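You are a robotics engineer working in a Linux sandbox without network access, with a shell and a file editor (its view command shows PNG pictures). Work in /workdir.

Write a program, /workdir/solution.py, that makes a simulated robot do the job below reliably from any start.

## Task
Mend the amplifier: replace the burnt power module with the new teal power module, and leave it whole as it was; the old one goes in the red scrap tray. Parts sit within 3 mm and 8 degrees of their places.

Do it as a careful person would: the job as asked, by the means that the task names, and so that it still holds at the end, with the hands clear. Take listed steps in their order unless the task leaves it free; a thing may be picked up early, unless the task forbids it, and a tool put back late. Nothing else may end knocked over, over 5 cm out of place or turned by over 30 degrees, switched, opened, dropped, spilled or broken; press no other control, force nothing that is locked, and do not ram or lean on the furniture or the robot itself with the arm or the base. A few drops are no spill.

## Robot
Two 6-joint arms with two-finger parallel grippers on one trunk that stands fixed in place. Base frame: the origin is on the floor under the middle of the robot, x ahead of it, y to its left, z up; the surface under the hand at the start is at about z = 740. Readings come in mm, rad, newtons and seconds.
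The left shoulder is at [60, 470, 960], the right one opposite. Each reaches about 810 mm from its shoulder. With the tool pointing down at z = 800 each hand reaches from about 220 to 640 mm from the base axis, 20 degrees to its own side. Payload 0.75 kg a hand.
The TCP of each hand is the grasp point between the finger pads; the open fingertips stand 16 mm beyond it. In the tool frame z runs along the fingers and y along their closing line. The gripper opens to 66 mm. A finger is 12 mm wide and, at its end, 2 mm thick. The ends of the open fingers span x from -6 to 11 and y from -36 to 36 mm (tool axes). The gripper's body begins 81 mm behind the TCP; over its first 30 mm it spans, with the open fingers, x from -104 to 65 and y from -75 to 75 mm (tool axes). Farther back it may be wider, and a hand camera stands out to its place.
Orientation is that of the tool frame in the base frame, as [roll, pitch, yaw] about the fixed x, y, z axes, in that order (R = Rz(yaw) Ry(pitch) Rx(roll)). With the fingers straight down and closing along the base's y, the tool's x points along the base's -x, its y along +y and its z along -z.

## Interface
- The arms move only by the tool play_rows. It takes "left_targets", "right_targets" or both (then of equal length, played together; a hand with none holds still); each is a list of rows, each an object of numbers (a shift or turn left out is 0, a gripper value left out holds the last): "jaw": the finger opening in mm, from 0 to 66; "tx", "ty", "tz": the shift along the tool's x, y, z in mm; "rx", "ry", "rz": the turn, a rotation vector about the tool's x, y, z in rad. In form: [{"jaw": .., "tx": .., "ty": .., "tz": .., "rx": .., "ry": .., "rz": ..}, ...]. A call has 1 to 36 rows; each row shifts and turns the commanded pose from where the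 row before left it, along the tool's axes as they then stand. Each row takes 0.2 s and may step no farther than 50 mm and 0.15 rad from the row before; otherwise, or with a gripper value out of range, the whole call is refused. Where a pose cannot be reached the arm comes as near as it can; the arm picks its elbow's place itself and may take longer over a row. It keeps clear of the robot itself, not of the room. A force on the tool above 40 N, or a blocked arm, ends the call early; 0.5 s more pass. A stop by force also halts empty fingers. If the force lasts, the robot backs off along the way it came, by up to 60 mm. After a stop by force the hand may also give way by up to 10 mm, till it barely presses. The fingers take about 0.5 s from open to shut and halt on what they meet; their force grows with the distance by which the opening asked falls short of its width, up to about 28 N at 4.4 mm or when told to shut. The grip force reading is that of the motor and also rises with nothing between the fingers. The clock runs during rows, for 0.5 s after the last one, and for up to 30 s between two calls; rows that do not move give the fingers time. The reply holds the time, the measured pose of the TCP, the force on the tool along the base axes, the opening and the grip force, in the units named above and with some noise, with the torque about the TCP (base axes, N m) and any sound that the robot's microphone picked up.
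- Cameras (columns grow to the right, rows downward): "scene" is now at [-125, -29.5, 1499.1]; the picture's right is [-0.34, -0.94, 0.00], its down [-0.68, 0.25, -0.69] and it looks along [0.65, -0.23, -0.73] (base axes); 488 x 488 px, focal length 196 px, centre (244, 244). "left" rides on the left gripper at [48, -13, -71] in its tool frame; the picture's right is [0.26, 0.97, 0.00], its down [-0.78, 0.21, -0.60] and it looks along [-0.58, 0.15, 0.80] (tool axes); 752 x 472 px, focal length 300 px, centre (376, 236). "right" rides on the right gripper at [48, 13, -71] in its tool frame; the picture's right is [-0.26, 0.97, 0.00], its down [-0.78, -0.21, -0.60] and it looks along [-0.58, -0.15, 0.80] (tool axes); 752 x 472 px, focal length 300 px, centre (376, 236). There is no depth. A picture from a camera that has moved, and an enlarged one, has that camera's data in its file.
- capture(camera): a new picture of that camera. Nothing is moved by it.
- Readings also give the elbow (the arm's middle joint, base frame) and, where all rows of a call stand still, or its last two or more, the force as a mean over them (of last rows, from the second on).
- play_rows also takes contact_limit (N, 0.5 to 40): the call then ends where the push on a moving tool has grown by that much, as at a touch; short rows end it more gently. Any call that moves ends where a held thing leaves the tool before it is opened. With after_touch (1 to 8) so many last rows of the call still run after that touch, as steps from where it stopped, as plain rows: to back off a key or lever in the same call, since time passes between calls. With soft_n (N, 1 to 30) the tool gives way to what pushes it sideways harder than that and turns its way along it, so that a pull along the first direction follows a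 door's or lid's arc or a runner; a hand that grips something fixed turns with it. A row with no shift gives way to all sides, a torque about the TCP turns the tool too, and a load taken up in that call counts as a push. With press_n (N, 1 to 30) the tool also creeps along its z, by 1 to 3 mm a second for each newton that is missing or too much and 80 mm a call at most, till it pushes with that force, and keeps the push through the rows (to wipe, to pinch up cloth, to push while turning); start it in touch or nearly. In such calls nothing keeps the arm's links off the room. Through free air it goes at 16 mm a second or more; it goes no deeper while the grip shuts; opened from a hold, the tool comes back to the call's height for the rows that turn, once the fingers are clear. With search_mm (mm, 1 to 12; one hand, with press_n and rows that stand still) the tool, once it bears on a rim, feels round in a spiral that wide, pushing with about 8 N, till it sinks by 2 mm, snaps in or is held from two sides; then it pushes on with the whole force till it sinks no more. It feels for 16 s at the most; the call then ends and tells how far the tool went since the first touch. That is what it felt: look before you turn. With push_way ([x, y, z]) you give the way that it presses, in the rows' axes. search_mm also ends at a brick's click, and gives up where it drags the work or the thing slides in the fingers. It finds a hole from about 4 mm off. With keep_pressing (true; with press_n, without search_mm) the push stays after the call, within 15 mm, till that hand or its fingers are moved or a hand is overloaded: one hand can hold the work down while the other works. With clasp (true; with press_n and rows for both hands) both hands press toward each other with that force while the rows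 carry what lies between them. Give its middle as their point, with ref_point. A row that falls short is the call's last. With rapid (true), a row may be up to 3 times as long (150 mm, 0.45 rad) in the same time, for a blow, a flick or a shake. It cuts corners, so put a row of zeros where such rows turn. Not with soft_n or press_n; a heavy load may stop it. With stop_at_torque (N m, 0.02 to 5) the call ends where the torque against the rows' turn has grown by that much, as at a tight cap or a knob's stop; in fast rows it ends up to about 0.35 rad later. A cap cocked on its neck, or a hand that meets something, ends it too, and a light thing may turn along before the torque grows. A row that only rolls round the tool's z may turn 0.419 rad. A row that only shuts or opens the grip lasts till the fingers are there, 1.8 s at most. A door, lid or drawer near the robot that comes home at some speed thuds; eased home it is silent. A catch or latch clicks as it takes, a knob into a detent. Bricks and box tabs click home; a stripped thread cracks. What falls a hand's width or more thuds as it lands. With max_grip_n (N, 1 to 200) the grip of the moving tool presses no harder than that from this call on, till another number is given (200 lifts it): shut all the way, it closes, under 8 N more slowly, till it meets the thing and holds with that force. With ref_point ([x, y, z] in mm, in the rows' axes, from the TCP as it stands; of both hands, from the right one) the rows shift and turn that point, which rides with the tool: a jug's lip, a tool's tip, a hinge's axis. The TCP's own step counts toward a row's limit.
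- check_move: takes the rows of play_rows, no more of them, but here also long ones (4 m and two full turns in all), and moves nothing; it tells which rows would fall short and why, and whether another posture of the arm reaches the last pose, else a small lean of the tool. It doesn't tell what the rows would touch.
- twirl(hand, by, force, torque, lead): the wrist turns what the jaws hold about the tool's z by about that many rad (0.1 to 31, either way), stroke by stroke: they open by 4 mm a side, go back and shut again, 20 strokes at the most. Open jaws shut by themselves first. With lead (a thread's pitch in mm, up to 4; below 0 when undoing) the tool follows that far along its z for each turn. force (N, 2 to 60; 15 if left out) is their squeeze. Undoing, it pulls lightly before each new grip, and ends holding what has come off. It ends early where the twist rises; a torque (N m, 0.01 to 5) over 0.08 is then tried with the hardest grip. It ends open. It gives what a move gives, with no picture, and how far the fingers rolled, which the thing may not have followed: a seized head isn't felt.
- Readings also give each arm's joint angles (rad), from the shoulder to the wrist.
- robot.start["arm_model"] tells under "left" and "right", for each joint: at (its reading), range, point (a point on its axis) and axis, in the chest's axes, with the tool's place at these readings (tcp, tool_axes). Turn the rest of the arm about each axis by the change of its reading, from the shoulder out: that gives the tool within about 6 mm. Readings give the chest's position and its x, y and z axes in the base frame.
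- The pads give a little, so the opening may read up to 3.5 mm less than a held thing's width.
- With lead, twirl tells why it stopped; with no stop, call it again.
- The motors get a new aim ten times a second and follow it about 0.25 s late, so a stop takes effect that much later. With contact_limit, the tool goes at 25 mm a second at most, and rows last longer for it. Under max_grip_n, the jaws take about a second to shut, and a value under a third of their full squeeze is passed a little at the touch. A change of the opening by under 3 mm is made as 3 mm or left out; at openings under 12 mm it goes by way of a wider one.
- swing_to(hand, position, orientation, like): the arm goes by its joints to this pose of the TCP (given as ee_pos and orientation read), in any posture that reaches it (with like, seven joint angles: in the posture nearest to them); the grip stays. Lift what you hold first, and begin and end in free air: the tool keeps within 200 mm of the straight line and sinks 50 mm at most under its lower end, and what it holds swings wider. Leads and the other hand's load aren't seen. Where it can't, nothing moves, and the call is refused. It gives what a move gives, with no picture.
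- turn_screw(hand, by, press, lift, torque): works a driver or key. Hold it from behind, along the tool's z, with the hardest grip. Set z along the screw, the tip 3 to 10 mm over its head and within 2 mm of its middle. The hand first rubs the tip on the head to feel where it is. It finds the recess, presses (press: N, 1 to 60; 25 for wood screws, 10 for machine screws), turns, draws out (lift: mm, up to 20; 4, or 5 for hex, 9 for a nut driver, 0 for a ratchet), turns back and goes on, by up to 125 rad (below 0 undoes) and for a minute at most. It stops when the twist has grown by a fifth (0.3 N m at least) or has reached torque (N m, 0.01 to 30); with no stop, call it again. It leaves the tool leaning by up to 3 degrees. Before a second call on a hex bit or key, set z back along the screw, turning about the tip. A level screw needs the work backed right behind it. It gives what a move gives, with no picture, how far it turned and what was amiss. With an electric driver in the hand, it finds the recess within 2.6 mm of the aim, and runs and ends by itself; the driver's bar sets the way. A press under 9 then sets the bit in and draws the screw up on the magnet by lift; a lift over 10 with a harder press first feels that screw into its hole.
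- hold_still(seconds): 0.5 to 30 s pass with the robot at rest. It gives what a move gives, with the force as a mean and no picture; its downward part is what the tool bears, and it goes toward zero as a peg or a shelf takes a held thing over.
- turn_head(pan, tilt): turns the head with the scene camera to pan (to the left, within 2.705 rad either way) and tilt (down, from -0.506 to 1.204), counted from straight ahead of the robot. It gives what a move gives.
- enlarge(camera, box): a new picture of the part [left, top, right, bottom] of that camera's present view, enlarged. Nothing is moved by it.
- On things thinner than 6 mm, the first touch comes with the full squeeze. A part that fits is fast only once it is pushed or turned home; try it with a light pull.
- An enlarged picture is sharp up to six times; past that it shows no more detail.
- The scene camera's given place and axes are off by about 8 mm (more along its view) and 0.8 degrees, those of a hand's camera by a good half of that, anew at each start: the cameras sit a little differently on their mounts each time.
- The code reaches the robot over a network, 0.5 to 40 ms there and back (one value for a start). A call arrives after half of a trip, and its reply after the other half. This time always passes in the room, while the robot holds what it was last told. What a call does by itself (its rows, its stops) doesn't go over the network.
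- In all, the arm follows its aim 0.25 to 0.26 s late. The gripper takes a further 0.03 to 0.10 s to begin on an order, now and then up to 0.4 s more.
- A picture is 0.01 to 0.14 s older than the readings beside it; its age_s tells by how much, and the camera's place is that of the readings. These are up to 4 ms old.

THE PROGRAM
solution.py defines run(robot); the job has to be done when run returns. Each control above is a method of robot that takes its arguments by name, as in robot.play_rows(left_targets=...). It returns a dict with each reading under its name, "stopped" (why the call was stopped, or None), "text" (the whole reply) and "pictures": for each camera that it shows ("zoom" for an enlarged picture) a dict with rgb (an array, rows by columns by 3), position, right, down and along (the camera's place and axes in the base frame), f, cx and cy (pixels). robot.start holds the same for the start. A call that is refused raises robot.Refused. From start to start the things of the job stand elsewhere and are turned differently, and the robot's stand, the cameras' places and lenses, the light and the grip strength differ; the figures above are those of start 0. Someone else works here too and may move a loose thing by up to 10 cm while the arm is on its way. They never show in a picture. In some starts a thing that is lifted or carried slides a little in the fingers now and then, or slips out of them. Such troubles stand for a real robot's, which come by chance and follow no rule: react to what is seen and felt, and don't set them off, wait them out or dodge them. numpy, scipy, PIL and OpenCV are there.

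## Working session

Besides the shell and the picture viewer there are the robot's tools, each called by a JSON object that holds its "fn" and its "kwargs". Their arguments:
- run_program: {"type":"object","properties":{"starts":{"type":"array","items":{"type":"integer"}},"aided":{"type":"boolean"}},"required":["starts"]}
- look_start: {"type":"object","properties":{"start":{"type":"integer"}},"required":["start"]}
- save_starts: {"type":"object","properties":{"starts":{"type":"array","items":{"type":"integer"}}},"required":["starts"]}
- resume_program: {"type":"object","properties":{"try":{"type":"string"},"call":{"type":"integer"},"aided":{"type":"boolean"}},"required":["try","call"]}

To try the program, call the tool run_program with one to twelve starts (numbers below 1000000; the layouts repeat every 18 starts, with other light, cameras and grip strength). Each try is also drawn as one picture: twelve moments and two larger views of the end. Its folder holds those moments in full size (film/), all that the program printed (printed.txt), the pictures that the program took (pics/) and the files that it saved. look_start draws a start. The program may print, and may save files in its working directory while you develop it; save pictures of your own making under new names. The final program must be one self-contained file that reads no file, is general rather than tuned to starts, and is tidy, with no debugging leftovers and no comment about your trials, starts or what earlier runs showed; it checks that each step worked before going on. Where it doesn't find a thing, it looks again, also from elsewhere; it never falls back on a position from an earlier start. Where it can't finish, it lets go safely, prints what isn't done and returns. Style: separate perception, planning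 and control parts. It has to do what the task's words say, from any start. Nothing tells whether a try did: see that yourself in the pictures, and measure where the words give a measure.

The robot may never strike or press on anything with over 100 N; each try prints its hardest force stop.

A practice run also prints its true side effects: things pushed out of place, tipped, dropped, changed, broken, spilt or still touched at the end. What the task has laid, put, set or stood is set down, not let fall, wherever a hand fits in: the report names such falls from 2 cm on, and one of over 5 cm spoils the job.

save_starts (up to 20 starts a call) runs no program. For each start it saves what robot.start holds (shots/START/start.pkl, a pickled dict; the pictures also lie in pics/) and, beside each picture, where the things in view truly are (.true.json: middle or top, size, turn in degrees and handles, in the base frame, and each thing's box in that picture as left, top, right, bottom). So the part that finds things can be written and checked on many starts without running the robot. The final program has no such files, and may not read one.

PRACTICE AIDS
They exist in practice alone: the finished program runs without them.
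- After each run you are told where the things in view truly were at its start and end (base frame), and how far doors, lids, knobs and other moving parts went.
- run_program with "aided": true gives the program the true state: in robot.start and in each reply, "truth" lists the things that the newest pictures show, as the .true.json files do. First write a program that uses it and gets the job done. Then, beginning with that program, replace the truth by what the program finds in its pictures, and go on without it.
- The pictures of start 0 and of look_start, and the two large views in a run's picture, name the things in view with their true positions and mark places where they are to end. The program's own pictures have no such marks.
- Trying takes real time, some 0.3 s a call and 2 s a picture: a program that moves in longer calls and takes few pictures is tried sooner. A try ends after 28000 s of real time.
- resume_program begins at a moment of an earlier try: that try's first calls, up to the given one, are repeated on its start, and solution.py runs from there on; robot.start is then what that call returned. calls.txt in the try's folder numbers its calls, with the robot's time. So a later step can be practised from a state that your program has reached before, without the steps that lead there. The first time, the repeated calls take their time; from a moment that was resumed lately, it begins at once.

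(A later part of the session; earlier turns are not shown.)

```bash
cd /workdir && cat src/30_* src/35_* src/40_*
```

```text
# ---------------------------------------------------------------------------
# Perception: the shapes of the things
# ---------------------------------------------------------------------------

BODY, PLUG = ((-16, -22, -13.3), (16, 22, -0.3)), ((-4, -11.9, -20.3), (4, 11.9, -13.3))     # of a module


def finger_shape(opening):
    """The fingers in the tool's frame: their outlines as the hand camera sees them."""
    shape = Shape(1.5)
    for s in (-1, 1):
        tip, ridge, near, far, heel = (np.array([x, s * (y + opening / 2), z]) for x, y, z in (
            (8.55, 3.4, 12.4), (13.4, 13.35, -11), (4.8, 0, 16), (-2.1, 0, 16), (-18.65, 4.6, -30)))
        shape.line(tip, ridge, s * EY + EZ, -BRIGHT)
        shape.line(near, far, -s * EY, -BRIGHT)
        shape.line(far + 0.05 * (heel - far), heel, -s * EY, -BRIGHT)
    return shape


@functools.lru_cache(maxsize=None)
def finger_solids(opening):
    blade = [(8.4, -0.6, 16.6), (8.4, 2.8, 16.6), (-2.7, -0.6, 16.6), (-2.7, 2.8, 16.6),
             (16, 3, -20), (16, 18, -20), (-34, 6.5, -70), (-34, 30, -70), (16, 30, -70), (16, 6.5, -70)]
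    knuckle = [(x, y, z) for y in (6, 30) for x, z in ((12, -22), (19, -28), (24, -35), (26, -44), (24, -70), (0, -70))]
    return [Solid([(x, s * (y + opening / 2), z) for x, y, z in part]) for s in (-1, 1) for part in (blade, knuckle)]


def lid_shape():
    """Origin: the middle of the lid's top face."""
    shape = Shape(3)
    for s in (-1, 1):
        shape.line((s * 60, -81, 0), (s * 60, 81, 0), s * EX, BLUE, -s * EX)
        shape.line((-53, s * 88.1, 0), (53, s * 88.1, 0), s * EY, BLUE, -s * EY)
        shape.line((s * 59.6, -81, 0), (s * 59.6, 81, 0), s * EX, BRIGHT, s * EX)
        shape.line((-53, s * 87.4, 0), (53, s * 87.4, 0), s * EY, BRIGHT, s * EY)
        for k, e in itertools.product(range(6), (-1, 1)):
            y = s * (47.95 + 6 * k)
            shape.line((e * 42.1, y - 0.8, 0.47), (e * 42.1, y + 0.8, 0.47), e * EX, -BRIGHT)
            if k in (0, 5):
                shape.line((-40, y + e * 1.5, 0.47), (40, y + e * 1.5, 0.47), e * EY, -BRIGHT)
        shape.line((s * 7, -32, 22.8), (s * 7, 32, 22.8), s * EX + EZ / 2, -BRIGHT, -s * EX + EZ / 4)
        shape.line((-4.5, s * 35.7, 23.5), (4.5, s * 35.7, 23.5), s * EY, -BRIGHT, -s * EY)
        shape.line((-5, s * 33.9, 0), (5, s * 33.9, 0), s * EY, -BRIGHT, s * EY)
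    shape.solids = [block((-6, -35, 15), (6, 35, 22)), block((-5.5, 26, 0), (5.5, 33.5, 15)),
                    block((-5.5, -33.5, 0), (5.5, -26, 15))]
    return shape


def case_shape():
    """The open amplifier. Origin: the middle of its rim."""
    shape = Shape(3)
    for s in (-1, 1):
        shape.line((s * 60, -81, 0), (s * 60, 81, 0), s * EX, BLUE, -s * EX)
        shape.line((-53, s * 88, 0), (53, s * 88, 0), s * EY, BLUE, -s * EY)
        shape.line((s * 59.75, -81, 0), (s * 59.75, 81, 0), s * EX, ANY, s * EX)
        shape.line((-53, s * 87.65, 0), (53, s * 87.65, 0), s * EY, BRIGHT, s * EY)
        shape.line((s * 57, -80, 0), (s * 57, 80, 0), -s * EX, BRIGHT)
        shape.line((-52, s * 85, 0), (52, s * 85, 0), -s * EY, BRIGHT)
    return shape


def sink_shape():
    """Origin: the middle of the heat sink's underside. It mirrors what is round it."""
    shape = Shape(1.0, echoes=(6.3 * EX, -6.3 * EX))
    for s in (-1, 1):
        side, end = s * EX - EZ, s * EY - EZ
        shape.line((-18.5, s * 38.1, 4), (18.5, s * 38.1, 4), s * EY, ANY)
        shape.line((-18.5, s * 38, 0), (18.5, s * 38, 0), s * EY, ANY, end)
        shape.line((s * 20, -36.5, 0), (s * 20, 36.5, 0), -EZ, ANY, side)
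        shape.line((s * 19.85, -21, 20), (s * 19.85, 21, 20), s * EX, ANY, -s * EX)
        shape.line((s * 19.85, -21, 20), (s * 19.85, 21, 20), EZ, ANY, side)
        for e in (-1, 1):
            shape.line((e * 20.05, s * 24, 4), (e * 20.05, s * 36.5, 4), e * EX, ANY)
            shape.line((s * 19.85, e * 23, 5), (s * 19.85, e * 23, 19), e * EY, ANY, side)
            shape.circle((0, s * 31.1, 2 + 2 * e), 2.7, ANY)
    shape.step = 7
    for s, k in itertools.product((-1, 1), range(-3, 4)):
        shape.line((6.29 * k + s * 0.95, -21, 20), (6.29 * k + s * 0.95, 21, 20), s * EX, ANY, EZ)
    shape.solids = [block((-19.9, -22.9, 4), (19.9, 22.9, 19.5)), block((-19.4, -37.4, 0.6), (19.4, 37.4, 3.4))]
    return shape


def new_module_shape():
    """Origin: the middle of the white label on top."""
    shape = Shape(1.2)
    for s in (-1, 1):
        for colour, way in ((-TEAL, 1), (ANY, -1)):     # at a slant the teal border behind the label is hidden
            shape.line((s * 15, -19.5, 0), (s * 15, 19.5, 0), s * EX, colour, way * (s * EX + 1.2 * EZ))
            shape.line((-13.5, s * 21, 0), (13.5, s * 21, 0), s * EY, colour, way * (s * EY + 1.2 * EZ))
        shape.line((s * 16, -20, -12.3), (s * 16, 20, -12.3), -EZ, TEAL, s * EX)
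        shape.line((-14, s * 22, -12.3), (14, s * 22, -12.3), -EZ, TEAL, s * EY)
    return shape


def old_module_shape():
    """Origin: the middle of the scorched label on top."""
    shape = Shape(1.2)
    shape.rectangle(15, 21, 0, BRIGHT, 1.5)
    return shape


def fallen_module_shape(colour):
    """A module seen from the side or from below."""
    shape = Outline(1.2)
    shape.box(*BODY, 1.0, colour)
    shape.step = 0.7
    shape.box(*PLUG, 0.4, -BRIGHT)
    return shape


def skin_shape():
    """Points on a module's faces, at which its colour is read."""
    shape = Shape(2)
    shape.rectangle(13, 19, 0, ANY)
    shape.rectangle(13, 19, -13.3, ANY)
    shape.rectangle(16, 22, -6, ANY, 14)
    shape.solids = [block(np.add(BODY[0], 0.1), np.subtract(BODY[1], 0.1))]
    return shape


def tray_shape():
    """The tray's outline on the mat. Origin: the middle of its rim."""
    shape = Shape(3)
    for s, (z, near) in itertools.product((-1, 1), ((0, -1), (-25, 1))):
        down = EZ * (z < 0)
        shape.line((s * 50, -48, z), (s * 50, 48, z), s * EX - down, RED, near * s * EX)
        shape.line((-38, s * 60, z), (38, s * 60, z), s * EY - down, RED, near * s * EY)
    return shape


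def carrier_shape():
    """Origin: the middle of its top."""
    shape = Shape(3)
    shape.rectangle(28, 35, 0, GREY, 7)
    return shape


TABLE, RIM = 740.0, 800.0       # heights of the table and of the open case
PALE = (0.18, 0.17, 0.09)       # the tint of white and grey things


def tipped(axis, degrees, middle=-6.7):
    """A thing turned about a point of its z axis; by default, the middle of a module's body."""
    return flat(0, 0, middle) @ pose(turn=axis * np.radians(degrees)) @ flat(0, 0, -middle)


@dataclasses.dataclass(frozen=True, eq=False)
class Hold:
    """Where fingers from above can take a thing that lies in a certain way."""
    yaw: float              # 90 closes across the thing, 0 along it
    width: float
    height: float           # of the finger pads
    lie: np.ndarray = dataclasses.field(default_factory=pose)


@dataclasses.dataclass(frozen=True, eq=False)
class Thing:
    """What a thing looks like and how it is handled. Its x runs across it, its y along it."""
    name: str
    shape: Shape
    half: tuple             # of its outline from above
    height: float           # of its origin above what it stands on
    boxes: tuple            # its body, as (low, high) corners
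    tints: tuple = ()       # log(red / green) and log(blue / green) less the mat's, and their spread
    fallen: Shape = None    # how a module looks from the side or from below
    seat: tuple = None      # where its origin belongs in the case
    entry: float = 0.0      # how far above that it first meets its seat
    holds: tuple = ()       # the first is the one in which it is seated
    lodgings: tuple = ()    # poses, from its seat, in which it sticks if it slides off

    def solids(self):
        return [block(np.add(low, 0.6), np.subtract(high, 0.6)) for low, high in self.boxes]

    def corners(self):
        return np.vstack([corners(*box) for box in self.boxes])

    @property
    def is_module(self):
        return self.fallen is not None

    @property
    def levels(self):
        """The heights at which its origin is looked for: on the table and at its seat."""
        heights = [TABLE + self.height] + ([RIM + self.seat[2]] if self.seat else [])
        return heights if np.ptp(heights) > 20 else heights[:1]

    def shape_from(self, eye):
        """The shape that it shows to a camera at this place in its frame."""
        return self.fallen if self.is_module and unit(eye)[2] < 0.35 else self.shape

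    def seated(self, case, above=0.0):
        return case @ flat(*np.add(self.seat, EZ * above))


def open_box(half_x, half_y, depth, wall, floor):
    low, high = np.array([-half_x, -half_y, -depth]), np.array([half_x, half_y, 0])
    return ((low, (half_x, half_y, floor - depth)), (low, (wall - half_x, half_y, 0)), (low, (half_x, wall - half_y, 0)),
            ((half_x - wall, -half_y, -depth), high), ((-half_x, half_y - wall, -depth), high))


MODULE = dict(half=(16, 22), height=20.3, boxes=(BODY, PLUG), seat=(0, -28, -27.4), entry=8, holds=(
    Hold(90, 32, -6), Hold(0, 44, -6),
    *(Hold(*how, tipped(EY, 180)) for how in ((0, 44, 0), (90, 32, 0), (0, 24, 8.5))),
    *(Hold(*how, tipped(EY, side)) for how in ((0, 44, -6), (90, 13, 7)) for side in (90, -90)),
    *(Hold(90, 32, -6, tipped(EX, side)) for side in (90, -90))))
NEW = Thing("the new module", new_module_shape(), tints=(PALE, (-0.8, 0.15, 0.4)), fallen=fallen_module_shape(TEAL), **MODULE)
OLD = Thing("the burnt module", old_module_shape(), tints=(PALE, (0.42, -0.02, 0.2)), fallen=fallen_module_shape(ANY), **MODULE)
SINK = Thing("the heat sink", sink_shape(), (20, 38), 0, (((-20, -38, 0), (20, 38, 4)), ((-20, -23, 0), (20, 23, 20))),
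             ((*PALE[:2], 0.2),), seat=(0, -28, -27.6), entry=10,
             holds=(Hold(90, 40, 12.5), Hold(0, 46, 15), *(Hold(0, 46, 24, tipped(EY, side, 14)) for side in (90, -90))),
             lodgings=(flat(0, -28, 15.5) @ tipped(EX, -24, 0),     # on the rim; then between the module and a wall
                       *(flat(s * x, 0, z) @ tipped(EY, s * lean, 0)
                         for x, z, lean in ((27.7, -10.2, 39), (35, -2.4, 90)) for s in (-1, 1))))
LID = Thing("the lid", lid_shape(), (60, 88), 8.4, (((-60, -88, -8.4), (60, 88, 0)), ((-7, -36, 0), (7, 36, 24))),
            ((0.05, 0.32, 0.1),), seat=(0, 0, 2.0), entry=6, holds=(Hold(90, 14, 12.5),))
CASE = Thing("the amplifier", case_shape(), (60, 88), 60, (
    *open_box(60, 88, 60, 3, 10),
    ((-42, 30, -50), (42, 77, -19)), ((-73, -80, -45), (-60, 80, -15)),                     # transformer, knobs
    ((-3, -62, -50), (3, -56, -28)), ((-3, 0, -50), (3, 6, -28)), ((-7, -43, -50), (7, -13, -40))))     # posts, socket
TRAY_DEPTH = 22
TRAY = Thing("the scrap tray", tray_shape(), (50, 60), 26, open_box(50, 60, 26, 5, 4), ((1.3, 0, 0.4),))
CARRIER = Thing("the carrier", carrier_shape(), (28, 35), 12, (((-28, -35, -12), (28, 35, 0)),), (PALE,))


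# ---------------------------------------------------------------------------
# Perception: finding things
# ---------------------------------------------------------------------------

CELL = 2.5                  # of top views
PAPER = (0.2, 0.12, 0.11)   # its tint
LIKELY, SURE, CERTAIN = 0.45, 0.7, 0.88     # shares of a model's edges that are seen
SKIN = skin_shape()
BENCH = ((200, -630), (660, 170))           # where things may lie
# Ways to lie: the pose from an upright guess, how far that may be off, and how far the fit may stray
UPRIGHT = [(np.eye(4), spread((5, 5, 4), (1.5, 1.5, 5)), spread((15, 15, 12), (3, 3, 15)))]
LEANING = [(np.eye(4), spread(3, (15, 20, 10)), spread((10, 10, 6), 30))]
LODGED = spread((2, 6, 2), (3, 4, 4)), spread((6, 15, 6), 10)
FALLEN = [(flat(0, 0, 0, np.radians(yaw)) @ tipped(axis, degrees), spread(5, 8), spread(12, 15))
          for axis, degrees, yaws in ((EY, 180, 45), (EY, 90, 360), (EX, 90, 360)) for yaw in range(0, yaws, 45)]


def tints(rgb):
    log = np.log(rgb + 8.0)
    return log[..., [0, 2]] - log[..., 1:2]


def mat_tint(picture):
    """The commonest tint of a picture's lighter parts."""
    green = picture.plain[..., 1]
    values = tints(picture.plain)[green > 0.6 * np.percentile(green, 80)]
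    counts, reds, blues = np.histogram2d(*values.T, bins=60, range=[(-0.7, 0.5), (-0.9, 0.3)])
    red, blue = np.unravel_index(cv2.GaussianBlur(counts, (0, 0), 1).argmax(), counts.shape)
    return np.median(values[np.abs(values - (reds[red], blues[blue])).max(1) < 0.07], 0)


@functools.lru_cache(maxsize=None)
def outline_kernel(half_x, half_y, yaw):
    """Rewards the inside of a turned rectangle and punishes a band round it."""
    reach = int((np.hypot(half_x, half_y) + 12) / CELL)
    x, y = np.mgrid[-reach:reach + 1, -reach:reach + 1] * CELL
    out = np.maximum(abs(x * np.cos(yaw) + y * np.sin(yaw)) - half_x, abs(y * np.cos(yaw) - x * np.sin(yaw)) - half_y)
    inside, band = out < 0, (out > 1) & (out < 10)
    return (inside / inside.sum() - band / band.sum()).astype(np.float32)


class View:
    """A picture, its camera's pose in the room, the mat's tint in it, and what hides parts of it."""

    def __init__(self, picture, place, mat, screens=()):
        self.picture, self.place, self.mat, self.screens = picture, place, mat, list(screens)

    def hide(self, thing, at):
        self.screens.append((thing.solids, inverse(self.place) @ at))

    def locate(self, thing, guess, slack, trust=None):
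        """Fit a thing near a guessed pose in the room, which may be off by `slack`."""
        prior = inverse(self.place) @ guess
        pixels = self.picture.f * slack[0] / max(np.linalg.norm(prior[:3, 3]), 50)
        blur = int(np.clip(round(pixels / 4), 2, 6))
        trust = 2 * slack if trust is None else trust
        shape = thing.shape_from(inverse(prior)[:3, 3])
        fit = search(self.picture, shape, prior @ scatter(slack, 2500), trust, self.screens, blur)
        fit.pose = self.place @ fit.seen
        if thing.is_module and not self.has_colour(thing, fit.seen):
            fit.share = 0.0
        in_view = fit.count / max(1, len(shape.visible(fit.seen)))
        fit.sure = fit.share > SURE and in_view > 0.2
        fit.clear = fit.sure and in_view > 0.45
        fit.certain = fit.clear and fit.share > CERTAIN
        fit.rank = fit.share + fit.sure + fit.clear * (1.2 if shape is thing.fallen else 1)
        return fit

    def has_colour(self, module, seen):
        """Tells the modules apart: the burnt one is brown all over, the new one nowhere."""
        pixels = self.picture.project(carry(seen, SKIN.visible(seen, self.screens)[:, 0]))
        colours = tints(sample(self.picture.plain, pixels)) - self.mat
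        return 2 * np.sum((colours[:, 0] - colours[:, 1] > 0.17) == (module is OLD)) > len(pixels)

    def top_view(self, height, area):
        """A grid over an area of a level plane: its points, their tints, and which of them are in view."""
        (x0, y0), (x1, y1) = area
        x, y = np.mgrid[x0:x1:CELL, y0:y1:CELL]
        points = np.stack([x, y, np.full_like(x, height)], -1)
        local = carry(inverse(self.place), points)
        pixels = self.picture.project(local)
        seen = self.picture.inside(pixels, 1) & (local[..., 2] > 10)
        for solids, at in self.screens:
            for solid in solids:
                seen &= ~solid.hides(inverse(at)[:3, 3], carry(inverse(at), local).reshape(-1, 3)).reshape(seen.shape)
        colours = sample(cv2.GaussianBlur(self.picture.plain, (0, 0), 0.8), pixels)
        glaring = (colours[..., :1] > 245) & (colours[..., 1:2] > 200)
        return points, np.where(glaring, PALE[:2], tints(colours) - self.mat), seen

    def candidates(self, thing, height, area, count):
        """Level poses at which the colours match the thing's outline, the likeliest first."""
        border = np.hypot(*thing.half) + 10
        points, colours, seen = self.top_view(height, (np.subtract(area[0], border), np.add(area[1], border)))
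        likes = [np.exp(-0.5 * (np.linalg.norm(colours - tint[:2], axis=-1) / tint[2]) ** 4) for tint in thing.tints]
        like = np.max(likes, 0) if likes else np.linalg.norm(colours, axis=-1) > 0.15
        like = np.where(seen, like, 0.3).astype(np.float32)
        yaws = np.radians(np.arange(-90, 90, 7.5))
        scores = np.array([cv2.filter2D(like, -1, outline_kernel(*thing.half, yaw)) for yaw in yaws])
        best = scores.max(0) * np.all((points[..., :2] > area[0]) & (points[..., :2] < area[1]), -1)
        for _ in range(count):
            cell = np.unravel_index(best.argmax(), best.shape)
            if best[cell] < 0.25:
                return
            yield flat(*points[cell], yaws[scores[(slice(None), *cell)].argmax()])
            best[np.linalg.norm(points - points[cell], axis=-1) < 1.5 * min(thing.half)] = 0

    def fits_at(self, thing, way, height, area):
        """Fits of the thing, lying in this way at this height; they end with one that is certain."""
        for guess in self.candidates(thing, height, area, 5):
            fit = max((self.locate(thing, guess @ lie, *how) for lie, *how in way), key=lambda fit: fit.rank)
            fit.level = height
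            if abs(fit.pose[2, 3] - height) < 0.08 * np.linalg.norm(fit.seen[:3, 3]) + 10 and fit.share > LIKELY:
                yield fit
                if fit.certain:
                    return

    def sightings(self, thing, area):
        """Fits of the thing in this area, the best first. The burnt module's underside can pass for its label."""
        fits = []
        for way in [UPRIGHT] + [LEANING] * bool(thing.seat) + [FALLEN] * thing.is_module:
            if not any(fit.certain for fit in fits) or (way is FALLEN and thing is OLD):
                fits += [fit for height in thing.levels for fit in self.fits_at(thing, way, height, area)]
        return sorted(fits, key=lambda fit: -fit.rank)

    def places(self, thing):
        """Rough places of the thing anywhere on the bench, with the height taken as known."""
        eye = self.place[:3, 3]
        for fit in self.sightings(thing, BENCH)[:3]:
            ray = fit.pose[:3, 3] - eye
            yield flat(*(eye + ray * (fit.level - eye[2]) / ray[2]), wrap(yaw_of(fit.pose), np.pi))

    def fits_round(self, thing, guess, reach=140, slack=None, lodgings=()):
        """Sure fits of the thing, the best first: at the guessed pose, else round it and where it may have lodged."""
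        if slack is None:
            slack = spread(3, (1.5, 1.5, 3)) if thing.seat else spread((3, 3, 0.7), (0.25, 0.25, 3))
        fits = [self.locate(thing, guess, slack, 3 * slack)]
        if reach and not fits[0].certain:
            fits += self.sightings(thing, (guess[:2, 3] - reach, guess[:2, 3] + reach))
            fits += [self.locate(thing, at, *LODGED) for at in lodgings]
        return sorted((fit for fit in fits if fit.sure), key=lambda fit: -fit.rank)

    def spot(self, thing, guess, reach=140, slack=None):
        """The thing's pose, at the guessed place or round it; None if it is not seen."""
        return next((twin_near(fit.pose, guess) for fit in self.fits_round(thing, guess, reach, slack)), None)

    def bare_mat(self):
        """A grid over the bench: where it shows bare mat, and where the dark grey robot is in the way."""
        points, colours, seen = self.top_view(TABLE, BENCH)
        colours = cv2.medianBlur(colours.astype(np.float32), 3)
        bare = seen & (np.linalg.norm(colours, axis=-1) < 0.13)
        light = sample(self.picture.plain[..., 1], self.picture.project(carry(inverse(self.place), points)))
        robot = (np.linalg.norm(colours - PALE[:2], axis=-1) < 0.12) & (light < 0.65 * np.median(light[bare]))
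        robot = cv2.morphologyEx(robot.astype(np.uint8), cv2.MORPH_OPEN, np.ones((3, 3)))
        return points, bare, cv2.dilate(robot, np.ones((9, 9))) > 0

    def backdrop(self, area):
        """The two ends of the foot of a large pale thing that stands behind the work, if there is one."""
        points, colours, seen = self.top_view(TABLE, area)
        pale = seen & (np.linalg.norm(colours - PAPER[:2], axis=-1) < PAPER[2])
        _, labels, stats, _ = cv2.connectedComponentsWithStats(pale.astype(np.uint8))
        far = [k for k in np.unique(labels[-12:]) if k and stats[k, cv2.CC_STAT_WIDTH] * CELL > 120]
        if not far:
            return None
        cells = points[np.isin(labels, far)][:, :2]
        hull = ConvexHull(cells)
        ends = cells[hull.simplices[hull.equations[:, 0] < -0.8]]
        lengths = np.linalg.norm(ends[:, 0] - ends[:, 1], axis=1)
        if not len(ends) or lengths.max() < 60:
            return None
        first, last = sorted(ends[lengths.argmax()], key=lambda end: end[1])
        along = unit(last - first)
        front = cells[(cells - first) @ (along[1], -along[0]) < 25]
        return first + along * ((front - first) @ along).min(), first + along * ((front - first) @ along).max()


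def is_plain(fit, guess):
    """Whether one view is enough: the fit is clear, and two of certain, level and as expected."""
    return fit.clear and sum(map(int, (fit.certain, tilt_of(fit.pose) < 0.08, is_near(fit.pose, guess, 15, 10)))) >= 2


def agreed_pose(thing, views, fits):
    """Of these fits, the pose that the views bear out best; None unless two of them do."""
    best, most = None, 0
    for fit in fits:
        checks = [view.locate(thing, fit.pose, spread(2, 2)) for view in views]
        checks = [check for check in checks if check.sure and is_near(check.pose, fit.pose, 5, 7)]
        support = sum(check.rank for check in checks)
        if len(checks) > 1 and any(check.clear for check in checks) and support > most:
            best, most = fit.pose, support
    return best
```

```bash
cd /workdir && cat src/45_* src/50_* src/52_* src/54_*
```

```text
# ---------------------------------------------------------------------------
# Perception: the cameras
# ---------------------------------------------------------------------------

def frame_round(lens, points):
    """The box of the picture that holds these points, or None if it is nearly the whole."""
    pixels = np.clip(lens.project(points), 0, lens.size)
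    part = max((np.ptp(pixels, axis=0) / lens.size).max(), 0.2)
    if part > 0.8:
        return None
    half = part * lens.size / 2
    middle = np.clip((pixels.min(0) + pixels.max(0)) / 2, half, lens.size - half)
    return [int(round(v)) for v in (*(middle - half), *(middle + half))]


class Camera:
    def __init__(self, robot, name):
        self.robot, self.name = robot, name
        self.lens = Picture(robot.start["pictures"][name])

    def picture(self, place, points=None):
        """A new picture; enlarged round these points in the room, if any are given."""
        box = None if points is None else frame_round(self.lens, carry(inverse(place), points))
        if box is None:
            return Picture(self.robot.capture(camera=self.name)["pictures"][self.name])
        return Picture(self.robot.enlarge(camera=self.name, box=box)["pictures"]["zoom"])


class Head(Camera):
    """The scene camera: it sees the whole bench, but roughly."""

    def __init__(self, robot):
        super().__init__(robot, "scene")
        self.place = self.lens.pose
        self.grid, self.bare = None, False

    def look(self):
        (x0, y0), (x1, y1) = BENCH
        picture = self.picture(self.place, corners((x0 - 20, y0 - 10, TABLE), (x1 + 20, y1 + 10, TABLE)))
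        return View(picture, self.place, mat_tint(picture))

    def map_mat(self, view):
        """Note where the mat is bare; what the robot hides stays as it was last seen."""
        self.grid, bare, hidden = view.bare_mat()
        self.bare = bare | (hidden & self.bare)

    def correct(self, seen, true):
        self.place = shifted(self.place, (true - seen)[:3, 3] * (1, 1, 0))


class Eye(Camera):
    """The camera on a hand. Its place on the hand is measured on the fingers' outlines."""

    def __init__(self, robot, arm):
        super().__init__(robot, arm.side)
        self.arm = arm
        self.mount = inverse(arm.read_pose) @ self.lens.pose
        self.mat = mat_tint(self.lens)

    def look(self, points=None):
        place = self.arm.tool @ self.mount
        fingers = (finger_solids(round(self.arm.opening)), inverse(self.mount))
        return View(self.picture(place, points), place, self.mat, [fingers])

    def fit_mount(self, views):
        """Takes (picture, opening) pairs; tells whether the fingers were seen in them."""
        given, views = inverse(self.mount), [(picture, finger_shape(opening)) for picture, opening in views]
        rough = search(*views[-1], given @ scatter(spread(5, 0.3), 4000), spread(10, 0.5), blur=5)
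        fit = refine(views, rough.seen, given, spread(4, 0.3), reaches=(5, 3, 3, 2))
        if fit.share > SURE:
            self.mount = inverse(fit.seen)
        return fit.share > SURE


def fit_offsets(chain, sightings, height):
    """From sightings (read angles, pose in the tool's frame) of one thing that lies level at a
    known height: the joints' offsets, the thing's pose, and the worst miss in mm.
    A sighting that does not go with the others is left out."""
    def misses(x):
        gaps = [gap(flat(x[6], x[7], height, x[8]), chain.forward(angles + x[:6])[0] @ seen) for angles, seen in sightings]
        return np.r_[(np.array(gaps) / spread(0.6, 0.2)).ravel(), x[:6] / np.radians([0.3, 1.5, 2, 3, 3, 3])]

    first = chain.forward(sightings[0][0])[0] @ sightings[0][1]
    start = np.r_[np.zeros(6), first[:2, 3], yaw_of(first)]
    best = least_squares(misses, start, loss="soft_l1", f_scale=2.0, x_scale=[0.01] * 6 + [1, 1, 0.01])
    miss = 0.6 * np.abs(best.fun[:-6]).max()
    if miss > 2 and len(sightings) > 3:
        subsets = itertools.combinations(sightings, len(sightings) - 1)
        return min((fit_offsets(chain, subset, height) for subset in subsets), key=lambda fit: fit[2])
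    return best.x[:6], flat(best.x[6], best.x[7], height, best.x[8]), miss


# ---------------------------------------------------------------------------
# Planning: the arm's kinematics
# ---------------------------------------------------------------------------

LEVER = np.array([1, 1, 1, 100, 100, 100.0])     # mm that a unit of each part of a gap counts as
DOWN = np.diag([-1.0, 1, -1, 1])


def pointing_down(position, yaw, lean=0):
    """The tool's pose with the fingers down. At yaw 0 they close along y; they lean about that line (degrees)."""
    return flat(*position, np.radians(yaw)) @ DOWN @ pose(turn=(0, np.radians(lean), 0))


class Chain:
    """An arm's six moving joints."""

    def __init__(self, model, chest):
        self.moving = [k for k, axis in enumerate(model["axis"]) if np.any(axis)]
        self.at, self.range, axes, points = (
            np.array(model[key], float)[self.moving] for key in ("at", "range", "axis", "point"))
        self.axes, self.points = unit(axes), points + chest
        self.tool = pose(np.add(model["tcp"], chest), Rotation.from_matrix(np.transpose(model["tool_axes"])).as_rotvec())

    def forward(self, angles):
        """The tool's pose and its Jacobian."""
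        link, axes, points = np.eye(4), [], []
        for axis, point, change in zip(self.axes, self.points, angles - self.at):
            axes.append(link[:3, :3] @ axis)
            points.append(carry(link, point))
            turn = pose(turn=axis * change)
            link = link @ shifted(turn, point - carry(turn, point))
        tool = link @ self.tool
        return tool, np.vstack([np.cross(axes, tool[:3, 3] - np.array(points)).T, np.transpose(axes)])

    def solve(self, goal, angles):
        """Joint angles near the given ones that give this pose, or None."""
        for _ in range(40):
            tool, jacobian = self.forward(angles)
            miss = gap(goal, tool)
            if np.abs(miss * LEVER).max() < 0.005:
                return angles if np.all((angles > self.range[:, 0]) & (angles < self.range[:, 1])) else None
            step = np.linalg.lstsq(jacobian, miss, rcond=None)[0]
            angles = angles + step / max(1.0, np.abs(step).max() / 0.3)
        return None

    def ease(self, goal):
        """How freely the arm moves at this pose (mm/rad): little if it is stretched, folded or at a joint's end."""
        angles = self.solve(goal, self.at)
        if angles is None or np.abs(angles[:, None] - self.range).min() < 0.06:
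            return 0.0
        return np.linalg.svd(self.forward(angles)[1] * LEVER[:, None], compute_uv=False).min()
# ---------------------------------------------------------------------------
# Planning: what stands where
# ---------------------------------------------------------------------------

FIXTURES = (((-500, -900, 0), (1200, 900, TABLE)),      # the table
            ((-500, -900, 0), (170, 900, 833)),         # the robot's platform
            ((-500, -900, 0), (1200, -645, 1500)))      # the wall
GRIPPER = (((-30, -75, -111), (30, 75, -81)), ((-104, -26, -130), (65, 26, -81)),
           ((35, -32, -95), (65, 32, -60)), ((-45, -45, -220), (45, 45, -111)))
PARTS = (LID, SINK, OLD, NEW)


def wire(points, pitch):
    """Points along the edges of the convex body with these corners."""
    edges = {pair for face in ConvexHull(points).simplices for pair in itertools.combinations(sorted(face), 2)}
    out = np.vstack([np.linspace(points[a], points[b], int(np.linalg.norm(points[a] - points[b]) / pitch) + 2)
                     for a, b in edges])
    return out[np.unique(np.round(out / pitch * 2), axis=0, return_index=True)[1]]


@functools.lru_cache(maxsize=None)
def hand_points(opening):
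    return np.vstack([wire(solid.points, 5) for solid in finger_solids(opening)] + [wire(corners(*box), 25) for box in GRIPPER])


def box_distance(points, low, high):
    out = np.maximum(low - points, points - high)
    return (np.linalg.norm(np.maximum(out, 0), axis=1) + np.minimum(out.max(1), 0)).min()


class Room:
    """The last known poses of the things."""

    def __init__(self):
        self.poses = {}
        self.fixtures = [(np.eye(4), box) for box in FIXTURES]

    def add_backdrop(self, first, last):
        """A board that leans back from the line between these two points of the table."""
        along = last - first
        at = flat(*first, TABLE, np.arctan2(-along[0], along[1])) @ pose(turn=(0, np.radians(18), 0))
        self.fixtures.append((at, ((0, -10, 0), (100, np.linalg.norm(along) + 10, 290))))

    def is_home(self, part, mm=4, degrees=6):
        return part in self.poses and is_near(self.poses[part], part.seated(self.poses[CASE]), mm, degrees)

    def is_aside(self, part):
        outline = carry(self.poses[part], wire(part.corners, 10))
        return not self.is_in(part, CASE) and self.clearance(outline, part, fixtures=False) > 8

    def is_in(self, thing, vessel):
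        x, y, z = (inverse(self.poses[vessel]) @ self.poses[thing])[:3, 3]
        return abs(x) < vessel.half[0] and abs(y) < vessel.half[1] and z < 15

    def update(self, thing, at):
        """Note a pose, as a level one if it is nearly so; what is fitted to the thing has moved with it."""
        at = level(at) if tilt_of(at) < 0.08 else at
        if thing is LID and self.is_home(LID) and abs(at[2, 3] - self.poses[LID][2, 3]) < 5:
            self.update(CASE, at @ inverse(LID.seated(np.eye(4))))
        elif thing is CASE:
            self.poses.update({part: part.seated(at) for part in PARTS if self.is_home(part)})
        self.poses[thing] = at

    def clearance(self, points, but=None, fixtures=True):
        boxes = [(at, box) for thing, at in self.poses.items() if thing is not but for box in thing.boxes]
        return min(box_distance(carry(inverse(at), points), *box) for at, box in boxes + self.fixtures * fixtures)

    def skyline(self):
        return max([RIM] + [carry(at, thing.corners)[:, 2].max() for thing, at in self.poses.items()])


# ---------------------------------------------------------------------------
# Planning: routes, viewpoints, grasps and free places
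# ---------------------------------------------------------------------------

BACK = pose((0, 0, -35))    # from a grasp to where the hand stops to look
EASY = 20                   # the arm's ease that fine work needs
PAD = (2.8, 0, 9)           # the middle of the finger pads in the tool's frame


class Trouble(Exception):
    """A step did not work."""


@dataclasses.dataclass
class Grasp:
    tool: np.ndarray    # the tool's pose in the thing's frame
    width: float
    opening: float
    fits_case: bool     # whether the thing can be seated in this grasp
    rest: np.ndarray    # the thing's pose over a floor when it is set down, as near upright as the hand can turn it


def heading(tool):
    """The tool's turn about the vertical, counted from the middle of the right wrist's range."""
    return wrap(yaw_of(tool @ DOWN) - np.pi / 4)


def cruising(room, points, tool):
    """The pose, raised if need be till the hand and its load are well above all things."""
    return raised(tool, max(0.0, room.skyline() + 22 - carry(tool, points)[:, 2].min()))


def plan_route(room, chain, points, here, goal):
    """Up, across and down; across in a lane nearer to the robot if need be. None if there is no free way.
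    `points` outline the hand and its load."""
    move = gap(goal, here)
    if np.linalg.norm(move[:2]) < 12 and np.linalg.norm(move[3:]) < 0.2:
        return [goal]
    for extra, inward in sorted(itertools.product((0, 30, 60, 90), (0, 50, 100, 150, 200, 250)), key=sum):
        first, last = (raised(cruising(room, points, end), extra) for end in (here, goal))
        lane = max(first[0, 3], last[0, 3]) - inward
        enter, leave = (shifted(end, EX * min(0, lane - end[0, 3])) for end in (first, last))
        middle = min(twins(between(enter, leave, 2)[0]), key=lambda twin: abs(2 * heading(twin) - heading(first) - heading(last)))
        stops = [here, first, enter, middle, leave, last, goal]
        steps = [first] + [step for start, end in zip(stops[1:5], stops[2:6]) for step in between(start, end, 5)]
        clear = np.array([room.clearance(carry(step, points)) for step in steps])
        needed = np.minimum(np.clip(clear[-1], 1, 13), np.maximum.accumulate(clear)) - 1    # a tight start may be left
        if np.all(clear > needed) and clear[-1] > 0 and all(chain.solve(step, chain.at) is not None for step in steps):
            return [end for start, end in zip(stops, stops[1:]) if not np.allclose(start, end)]
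    return None


def is_workable(room, chain, points, tool, margin, but=None, ease=12):
    return (room.clearance(carry(tool, points), but) > margin
            and chain.ease(tool) > ease and chain.ease(raised(cruising(room, points, tool), 15)) > 10)


def plan_viewpoints(room, chain, points, at, back):
    """Tool poses from which the hand camera sees a place, `back` mm short of it."""
    for height, yaw in itertools.product((75, 130), (90, 45, 0, 135, -45)):
        tool = cruising(room, points, pointing_down(at[:3, 3] + EZ * height, yaw) @ pose((back, 0, 0)))
        if is_workable(room, chain, points, tool, 15):
            yield tool


def grasp_of(thing, hold, flip, lean, spare):
    """With the hand flipped and leaning by these degrees. From a lean of 45 to the opposite one is a quarter turn."""
    pads = pointing_down(EZ * hold.height, hold.yaw + flip, lean)
    rest = hold.lie
    if abs(lean) == 45:
        rest = min(rest, pose(turn=pads[:3, 1] * np.radians(-2 * lean)) @ rest, key=lambda lie: round(tilt_of(lie)))
    points = carry(rest, thing.corners)
    return Grasp(inverse(hold.lie) @ pads @ pose(np.negative(PAD)), hold.width, hold.width + spare,
                 fits_case=hold is thing.holds[0] and abs(lean) <= 15,
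                 rest=shifted(rest, -np.r_[points[:, :2].mean(0), points[:, 2].min()]))


@functools.lru_cache(maxsize=None)
def grasps_of(thing):
    """All grasps of a thing, each with a cost. What is to be fitted has to be turned upright if it has toppled."""
    costs = []
    for hold, flip, lean, spare in itertools.product(thing.holds, (0, 180), (0, 15, -15, 30, -30, 45, -45), (14, 8)):
        grasp = grasp_of(thing, hold, flip, lean, spare)
        cost = abs(lean) / 2 + 3 * (14 - spare) + 20 * (hold.width < 30) + (0 if thing.is_module else flip)
        costs.append((cost + 100 * tilt_of(grasp.rest) * (thing is not OLD), grasp))
    return costs


def plan_seat(room, chain, thing, grasp):
    """The thing's pose in the case's frame if it can be seated in this grasp, else None.
    Lid and heat sink go back the way round they were."""
    case = room.poses[CASE]
    seats = twins(thing.seated(np.eye(4)))[:1 + thing.is_module] * grasp.fits_case
    for seat in sorted(seats, key=lambda seat: abs(heading(case @ seat @ grasp.tool))):
        if is_workable(room, chain, hand_points(grasp.opening), case @ seat @ grasp.tool, 1, thing, EASY):
            return seat
    return None


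def can_take(room, chain, thing, at, grasp, margin=2.3, ease=EASY):
    ends = at @ grasp.tool, at @ grasp.tool @ BACK
    return (tilt_of(at @ grasp.tool @ DOWN) < 0.9
            and all(is_workable(room, chain, hand_points(grasp.opening), end, margin, thing, ease) for end in ends))


def plan_grasps(room, chain, thing):
    """Grasps of a thing where it lies, the best first; those in which it can be seated come before the others."""
    at = room.poses[thing]

    def cost(option):
        tool = at @ option[1].tool
        return option[0] + np.degrees(tilt_of(tool @ DOWN)) + abs(np.degrees(heading(tool))) / 10

    options = [grasp for _, grasp in sorted(grasps_of(thing), key=cost)]
    direct = [grasp for grasp in options if plan_seat(room, chain, thing, grasp) is not None]
    for grasps, margin, ease in ((direct, 2.3, EASY), (direct, 2.3, 15), (options, 2.3, EASY), (options, 0.5, 12)):
        yield from (grasp for grasp in grasps if can_take(room, chain, thing, at, grasp, margin, ease))


def plan_drag(room, chain, thing):
    """For a thing that is hemmed in: the shut fingertips on top of it, and a shift to where it can be taken."""
    at, outline = room.poses[thing], wire(thing.corners, 4)
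    points = carry(at, thing.corners)
    top = points[points[:, 2] > points[:, 2].max() - 3].mean(0)
    for distance, angle in itertools.product((20, 35, 50), np.radians(range(0, 360, 30))):
        shift = distance * np.array([np.cos(angle), np.sin(angle), 0])
        if (all(room.clearance(carry(shifted(at, shift * k + 4 * EZ), outline), thing) > -2 for k in (0.5, 1))
                and any(can_take(room, chain, thing, shifted(at, shift), grasp, 1, 12) for _, grasp in grasps_of(thing))):
            for tool in (pointing_down(top + 16 * EZ, yaw) for yaw in (90, 45, 0, 135)):
                if all(is_workable(room, chain, hand_points(0), shifted(tool, shift * k), 1, thing) for k in (0, 1)):
                    return tool, shift
    raise Trouble(f"{thing.name} is hemmed in")


def resting_on(floor, grasp):
    """The pose of a held thing on a place, the way round in which it is easier to set down."""
    return min((twin @ grasp.rest for twin in twins(floor)), key=lambda at: abs(heading(at @ grasp.tool)))


def plan_parking(room, chain, thing, grasp, grid, bare):
    """Poses for a held thing; first those from which the next grasp seats it, or turns it further upright."""
    places = [resting_on(floor, grasp) for floor in itertools.islice(free_places(room, chain, thing, grid, bare), 300)]
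    if tilt_of(grasp.rest) < 1:
        sequels = [sequel for _, sequel in grasps_of(thing) if plan_seat(room, chain, thing, sequel) is not None]
    else:
        sequels = [sequel for _, sequel in grasps_of(thing) if tilt_of(sequel.rest) < tilt_of(grasp.rest) - 1]
    yield from (at for at in places if any(can_take(room, chain, thing, at, sequel, ease=EASY + 3) for sequel in sequels))
    yield from places


def free_places(room, chain, thing, grid, bare):
    """Places for a thing on bare mat, away from the amplifier; the roomiest first."""
    bare = cv2.distanceTransform(np.pad(bare, 1).astype(np.uint8), cv2.DIST_L2, 5)[1:-1, 1:-1] * CELL
    reach = np.linalg.norm(grid[..., :2] - chain.points[1][:2], axis=-1)
    away = np.linalg.norm(grid[..., :2] - room.poses[CASE][:2, 3], axis=-1)
    options = []
    for yaw, half in ((0, thing.half), (-np.pi / 2, thing.half[::-1])):
        footprint = np.ones([2 * int(side / CELL) + 1 for side in half], np.uint8)
        spare = cv2.erode(bare.astype(np.float32), footprint, borderValue=0)
        merit = np.minimum(spare, 55) - np.abs(reach - 380) / 12 - away / 60
        allowed = (spare > 12) & (reach > 260) & (away > 150 + max(half))
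        options += [(merit[i, j], flat(*grid[i, j], yaw))
                    for i, j in np.argwhere(allowed[::4, ::4]) * 4]
    options.sort(key=lambda option: -option[0])
    outline = wire(thing.corners, 10) + EZ * thing.height
    return (floor for _, floor in options if room.clearance(carry(floor, outline), fixtures=False) > 12)
```

```bash
cd /workdir && cat src/60_* src/70_*
```

```text
# ---------------------------------------------------------------------------
# Control: one arm
# ---------------------------------------------------------------------------

SHOULDER = 1
SLACK = np.radians([0.08, 0, 0.15, 0.08, 0.08, 0.1])         # how far a moving joint trails its aim
SHOULDER_LAG = {1: np.radians([0.05, -0.4]), -1: np.radians([-1.5, -2.8])}   # likewise, near and far
SAG = np.radians([0, 0, -0.45, 0, 0.05, 0])
NEAR_AND_FAR = (290, 560)
STIFFNESS = np.array([200, 260, 330, 80, 100, 30]) * 1e3     # N mm / rad
FINE = spread((0.5, 0.5, 2.0), (0.7, 0.7, 0.4))              # how near a hand has to get to its goal
FAIR = spread((1.5, 1.5, 3), 1.0)


def rows_through(poses):
    """The rows that lead from the first of these poses through the others."""
    return [dict(zip(("tx", "ty", "tz", "rx", "ry", "rz"), six(inverse(here) @ there).tolist()))
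            for here, there in zip(poses, poses[1:])]


class Arm:
    """Moves a hand along straight lines. The joints are soft and stick, so each is aimed beyond
    its goal by the lag that it has shown when moving that way."""

    def __init__(self, robot, side):
        self.robot, self.side = robot, side
        self.chain = Chain(robot.start["arm_model"][side], np.round(robot.start["chest position"]))
        self.offsets = np.zeros(6)      # true joint angles less the read ones
        self.way = np.ones(6)
        self.trim = {1: np.zeros(6), -1: np.zeros(6)}
        self.sounds = []
        self._note(robot.start)
        self.aim = self.angles.copy()

    def _note(self, reply):
        def reading(name):
            return np.array(reply[f"{self.side}_{name}"], float)

        self.read_pose = pose(reading("ee_pos"), Rotation.from_euler("xyz", reading("orientation")).as_rotvec())
        self.angles = reading("joint angles")[self.chain.moving]
        self.angles = self.angles_at(self.read_pose)
        self.opening, self.force = float(reading("gripper_width")), reading("contact_force")
        self.stopped = reply["stopped"] or next((key for key in reply if "out of reach" in key), None)
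        if reply.get("heard"):
            self.sounds.append(str(reply["heard"]))

    def angles_at(self, read_pose):
        angles = self.chain.solve(read_pose, self.angles)
        return self.angles if angles is None else angles

    @property
    def tool(self):
        return self.chain.forward(self.angles + self.offsets)[0]

    def _usual_lag(self, angles):
        reach = np.linalg.norm((self.chain.forward(angles)[0][:3, 3] - self.chain.points[SHOULDER])[:2])
        lag = SLACK * self.way + SAG
        lag[SHOULDER] = np.interp(reach, NEAR_AND_FAR, SHOULDER_LAG[self.way[SHOULDER]])
        return lag

    def _aim_for(self, angles, before):
        change = angles - before
        self.way = np.where(np.abs(change) > 5e-4, np.sign(change), self.way)
        return angles + self._usual_lag(angles) + self.trim[self.way[SHOULDER]]

    def _learn(self, gain):
        seen = np.clip(self.aim - self.angles - self._usual_lag(self.angles), -0.04, 0.04)
        change = gain * (seen - self.trim[self.way[SHOULDER]])
        self.trim[self.way[SHOULDER]] += change
        self.trim[-self.way[SHOULDER]] += np.where(np.arange(6) == SHOULDER, 0, change)

    def _send(self, aims, rest=0):
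        """Play these joint aims, one a row."""
        poses = [self.chain.forward(self.aim)[0]]
        for there in (self.chain.forward(aim)[0] for aim in aims):
            size = gap(there, poses[-1])
            poses += between(poses[-1], there, int(max(np.linalg.norm(size[:3]) / 48, np.linalg.norm(size[3:]) / 0.145)) + 1)
        rows = rows_through(poses) + [{}] * rest
        for first in range(0, len(rows), 36):
            self._note(self.robot.play_rows(**{f"{self.side}_targets": rows[first:first + 36]}))
            if self.stopped:
                self.aim = self.angles.copy()
                raise Trouble(self.stopped)
        self.aim = aims[-1]

    def can_follow(self, goals):
        """Asks the robot whether the hand gets through these poses, and a little nearer to its body than the last."""
        aims = [self.chain.solve(goal, self.chain.at) for goal in (*goals, shifted(goals[-1], (-3, 0, -4)))]
        if any(aim is None for aim in aims):
            return False
        poses = [self.chain.forward(aim)[0] for aim in (self.aim, *(aims - self.offsets))]
        return "fall short" not in self.robot.check_move(**{f"{self.side}_targets": rows_through(poses)})["text"]

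    def anchor(self):
        """Make the commanded pose a known one; the hand has to be in free air."""
        goal = self.chain.forward(self.aim)[0]
        like = np.zeros(7)
        like[self.chain.moving] = self.aim
        with contextlib.suppress(self.robot.Refused):
            self._note(self.robot.swing_to(
                hand=self.side, position=goal[:3, 3].tolist(), like=like.tolist(),
                orientation=Rotation.from_matrix(goal[:3, :3]).as_euler("xyz").tolist()))

    def glide(self, *goals, pace=30, free=True):
        """Go through these poses along straight lines, by `pace` mm a row."""
        aims, here, angles = [], self.tool, self.angles
        for goal in goals:
            size = gap(goal, here)
            count = int(max(np.linalg.norm(size[:3]), np.linalg.norm(size[3:]) * 250) / pace) + 1
            for step in between(here, goal, count):
                ahead = self.chain.solve(step, angles + self.offsets)
                if ahead is None:
                    raise Trouble("a pose is out of the arm's reach")
                aims.append(self._aim_for(ahead - self.offsets, angles))
                angles = ahead - self.offsets
            here = goal
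        self._send(aims, rest=1)
        if free:
            self._learn(0.7)

    def nudge(self, goal, within=FINE, free=True):
        """One small correction, which spares the shoulder a change of direction where it can."""
        tool, jacobian = self.chain.forward(self.angles + self.offsets)
        miss, jacobian = gap(goal, tool) / within, jacobian / within[:, None]
        change = np.linalg.solve(jacobian, miss)
        if change[SHOULDER] * self.way[SHOULDER] < 0:
            jacobian[:, SHOULDER] = 0
            without = np.linalg.lstsq(jacobian, miss, rcond=None)[0]
            if np.abs(miss - jacobian @ without).max() < 0.8:
                change = without
        self._send([self._aim_for(self.angles + change, self.angles)], rest=1)
        if free:
            self._learn(0.45)

    def settle(self, goal, within=FINE, tries=8):
        """Correct till the hand is at the goal; tells whether it got there."""
        for _ in range(tries):
            if self.is_at(goal, within):
                return True
            self.nudge(goal, within)
        return self.is_at(goal, within)

    def lean(self, goal, force):
        """Aim at the goal and add a force straight up (down, if below 0) on what stops the hand."""
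        tool, jacobian = self.chain.forward(self.angles + self.offsets)
        angles = self.angles + np.linalg.solve(jacobian, gap(goal, tool))
        heading = np.linalg.solve(jacobian, np.r_[EZ * 10 * np.sign(force), 0, 0, 0])
        self._send([self._aim_for(angles, angles - heading) + jacobian[2] * force / STIFFNESS], rest=1)

    def relax(self):
        """Stop pushing: the shoulder's friction then holds the hand where it is."""
        aims = [self._aim_for(self.angles, self.angles - way * 0.01 * np.eye(6)[SHOULDER]) for way in (-1, 1)]
        self._send([np.mean(aims, 0) - SLACK * self.way])

    def is_at(self, goal, within):
        return bool(np.all(np.abs(gap(goal, self.tool)) < within))

    def heard(self, sound):
        return any(sound in words for words in self.sounds)

    def jaws(self, opening):
        self._note(self.robot.play_rows(**{f"{self.side}_targets": [{"jaw": float(opening)}]}))


# ---------------------------------------------------------------------------
# Control: a hand with its camera and its load
# ---------------------------------------------------------------------------

class Hand:
    def __init__(self, robot, side, room):
        self.arm = Arm(robot, side)
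        self.eye = Eye(robot, self.arm)
        self.chain, self.room = self.arm.chain, room
        self.held = self.grasp = self.origin = None     # the held thing, how it is held and where it was taken
        self.grip = np.eye(4)       # the held thing's pose in the tool's frame

    @property
    def load(self):
        """The held thing's pose in the room."""
        return self.arm.tool @ self.grip

    @property
    def points(self):
        points = hand_points(round(self.arm.opening))
        return np.vstack([points, carry(self.grip, wire(self.held.corners, 20))]) if self.held else points

    def travel(self, goal):
        route = plan_route(self.room, self.chain, self.points, self.arm.tool, goal)
        if route is None:
            raise Trouble("there is no free way for the hand")
        self.arm.glide(*route)

    def can_go(self, first, *then):
        route = plan_route(self.room, self.chain, self.points, self.arm.tool, first)
        return route is not None and self.arm.can_follow([*route, *then])

    def choose_grasp(self, thing):
        at = self.room.poses[thing]
        for grasp in plan_grasps(self.room, self.chain, thing):
            if self.can_go(at @ grasp.tool @ BACK, at @ grasp.tool):
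                return grasp
        raise Trouble(f"the fingers cannot get at {thing.name}")

    def first_reachable(self, places):
        """The first of these poses in which the held thing can be set down."""
        for at in places:
            tool = at @ inverse(self.grip)
            points = hand_points(self.grasp.opening)
            if (all(is_workable(self.room, self.chain, points, end, 2) for end in (raised(tool, 4), tool @ BACK))
                    and self.can_go(raised(tool, 25), tool)):
                return at
        raise Trouble(f"there is no place within reach for {self.held.name}")

    def look(self, thing, at=None):
        """A view in which all else that is known hides the thing; a close one if its pose is given."""
        view = self.eye.look(None if at is None else carry(at, 1.4 * thing.corners + np.sign(thing.corners) * 8))
        for other, there in self.room.poses.items():
            if other is not thing:
                view.hide(other, there)
        if self.held and self.held is not thing:
            view.hide(self.held, self.load)
        return view

    def calibrate_camera(self):
        views = []
        for opening in (30, 66):
            self.arm.jaws(opening)
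            views.append((self.eye.look().picture, self.arm.opening))
        return self.eye.fit_mount(views)

    def calibrate_joints(self, thing, at, stations):
        """Look at a thing of known height from these poses in its frame; gives its pose."""
        sightings, height = [], at[2, 3]
        self.arm.offsets = np.zeros(6)
        for station in stations:
            if is_workable(self.room, self.chain, self.points, at @ station, 10):
                self.travel(at @ station)
                seen = self.look(thing).spot(thing, at, slack=spread(4, 1) if sightings else spread(12, 2.5))
                if seen is not None:
                    sightings.append((self.arm.angles, inverse(self.arm.tool) @ seen))
                    self.arm.offsets, at, miss = fit_offsets(self.chain, sightings, height)
        if len(sightings) < 3 or miss > 4:
            self.arm.offsets = np.zeros(6)
            raise Trouble(f"{thing.name} was not seen at one place from several sides")
        return at

    def confirm(self, thing, mm=10, degrees=12, slack=None):
        """Take a close look at a thing that should be where it was."""
        was = self.room.poses[thing]
        at = self.look(thing, was).spot(thing, was, 0, slack)
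        if at is not None:
            self.room.update(thing, at)
        if at is None or not is_near(at, was, mm, degrees):
            raise Trouble(f"{thing.name} is no longer seen where it was")
        return self.room.poses[thing]

    @property
    def is_holding(self):
        return self.held is not None and self.arm.opening > self.grasp.width - 6

    def check_grip(self):
        """See how the held thing sits in the fingers; it may have slid towards their tips."""
        if not self.is_holding:
            raise Trouble(f"{self.held.name} has left the fingers")
        axes = np.abs(self.grip[:3, :3]).T
        play = spread(axes @ (2, 0.5, 2), axes @ (1, 4, 1))
        view, fits = self.look(self.held, self.load), []
        for slide in (0, 5, 10, 15):
            guess = self.arm.tool @ pose((0, 0, slide)) @ self.grip
            fits.append(view.locate(self.held, guess, play, 2 * play + spread(1, 1)))
            if fits[-1].share > CERTAIN:
                break
        fit = max(fits, key=lambda fit: fit.share)
        if fit.share < SURE:
            raise Trouble(f"{self.held.name} is not seen in the fingers")
        self.grip = inverse(self.arm.tool) @ fit.pose

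    def close_on(self, thing, grasp):
        self.arm.jaws(grasp.opening)
        self.travel(self.room.poses[thing] @ grasp.tool @ BACK)
        goal = self.confirm(thing) @ grasp.tool
        self.arm.settle(goal @ BACK, FAIR)
        self.arm.glide(goal, pace=10)
        self.arm.settle(goal)
        at = self.confirm(thing, 5, 8)
        self.arm.settle(at @ grasp.tool)
        self.grasp, self.grip = grasp, inverse(self.arm.tool) @ at
        self.arm.jaws(0)
        if not -4.5 < self.arm.opening - grasp.width < 2:
            raise Trouble(f"the fingers did not close on {thing.name}")
        self.held, self.origin = thing, self.room.poses.pop(thing)

    def drag(self, start, shift):
        """Slide a thing along under the shut fingertips."""
        self.arm.jaws(0)
        self.travel(raised(start, 20))
        self.arm.settle(raised(start, 20), FAIR)
        self.arm.glide(raised(start, 5), pace=6)
        for share in (0, 0, *np.linspace(0, 1, 9)):
            self.arm.lean(shifted(start, shift * share - EZ * 3), -5)
        self.arm.glide(raised(self.arm.tool, 25), pace=10)

    def unplug(self, limit=24):
        """Pull harder by degrees till the held thing comes loose."""
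        start = self.arm.tool
        self.arm.sounds.clear()
        for force in range(3, limit + 1, 3):
            self.arm.lean(start, force)
            if self.arm.heard("pop") or self.arm.tool[2, 3] > start[2, 3] + 8:
                return
        raise Trouble(f"{self.held.name} does not come loose")

    def lift(self, start):
        self.arm.glide(raised(start, 25), cruising(self.room, self.points, raised(start, 40)), pace=10)
        self.check_grip()

    def lower_onto(self, at):
        goal = at @ inverse(self.grip)
        self.arm.settle(raised(goal, 20), FAIR)
        self.arm.glide(raised(goal, 5), pace=6)
        for force in (2, 5, 8):
            self.arm.lean(goal, -force)
        if self.load[2, 3] > at[2, 3] + 9:
            raise Trouble(f"something lies under {self.held.name}")
        self.let_go()

    def set_down(self):
        """Lower the load right where it is till it rests on something, and let go."""
        start, drop = self.arm.tool, 0
        while start[2, 3] - self.arm.tool[2, 3] > drop - 5.5:
            drop += 3
            self.arm.lean(raised(start, -drop), -2)
        self.let_go()

    def push_home(self, seat):
        """Feed the held thing down into its seat: steer till it has entered, and press harder while
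        it does not move. Tells whether it went in."""
        self.arm.sounds.clear()
        force, steer, height = 1, np.zeros(3), self.load[2, 3] - seat[2, 3]
        while force < (32 if height < self.held.entry - 3 else 20):
            self.arm.lean(shifted(seat, steer + EZ * max(height - 3, 0)) @ inverse(self.grip), -force)
            if self.arm.heard("snap"):
                return True
            off = (self.load - seat)[:3, 3]
            force, height = force + 3 * (height - off[2] < 0.8), off[2]
            if height > self.held.entry - 3:
                steer[:2] = np.clip(steer[:2] - 0.7 * off[:2], -3, 3)
        return force >= 32

    def let_go(self):
        self.arm.relax()
        self.room.poses[self.held], self.held = self.load, None
        self.back_off()

    def back_off(self):
        self.arm.jaws(self.grasp.opening)
        self.grasp = None
        self.arm.glide(self.arm.tool @ BACK, pace=12)
```

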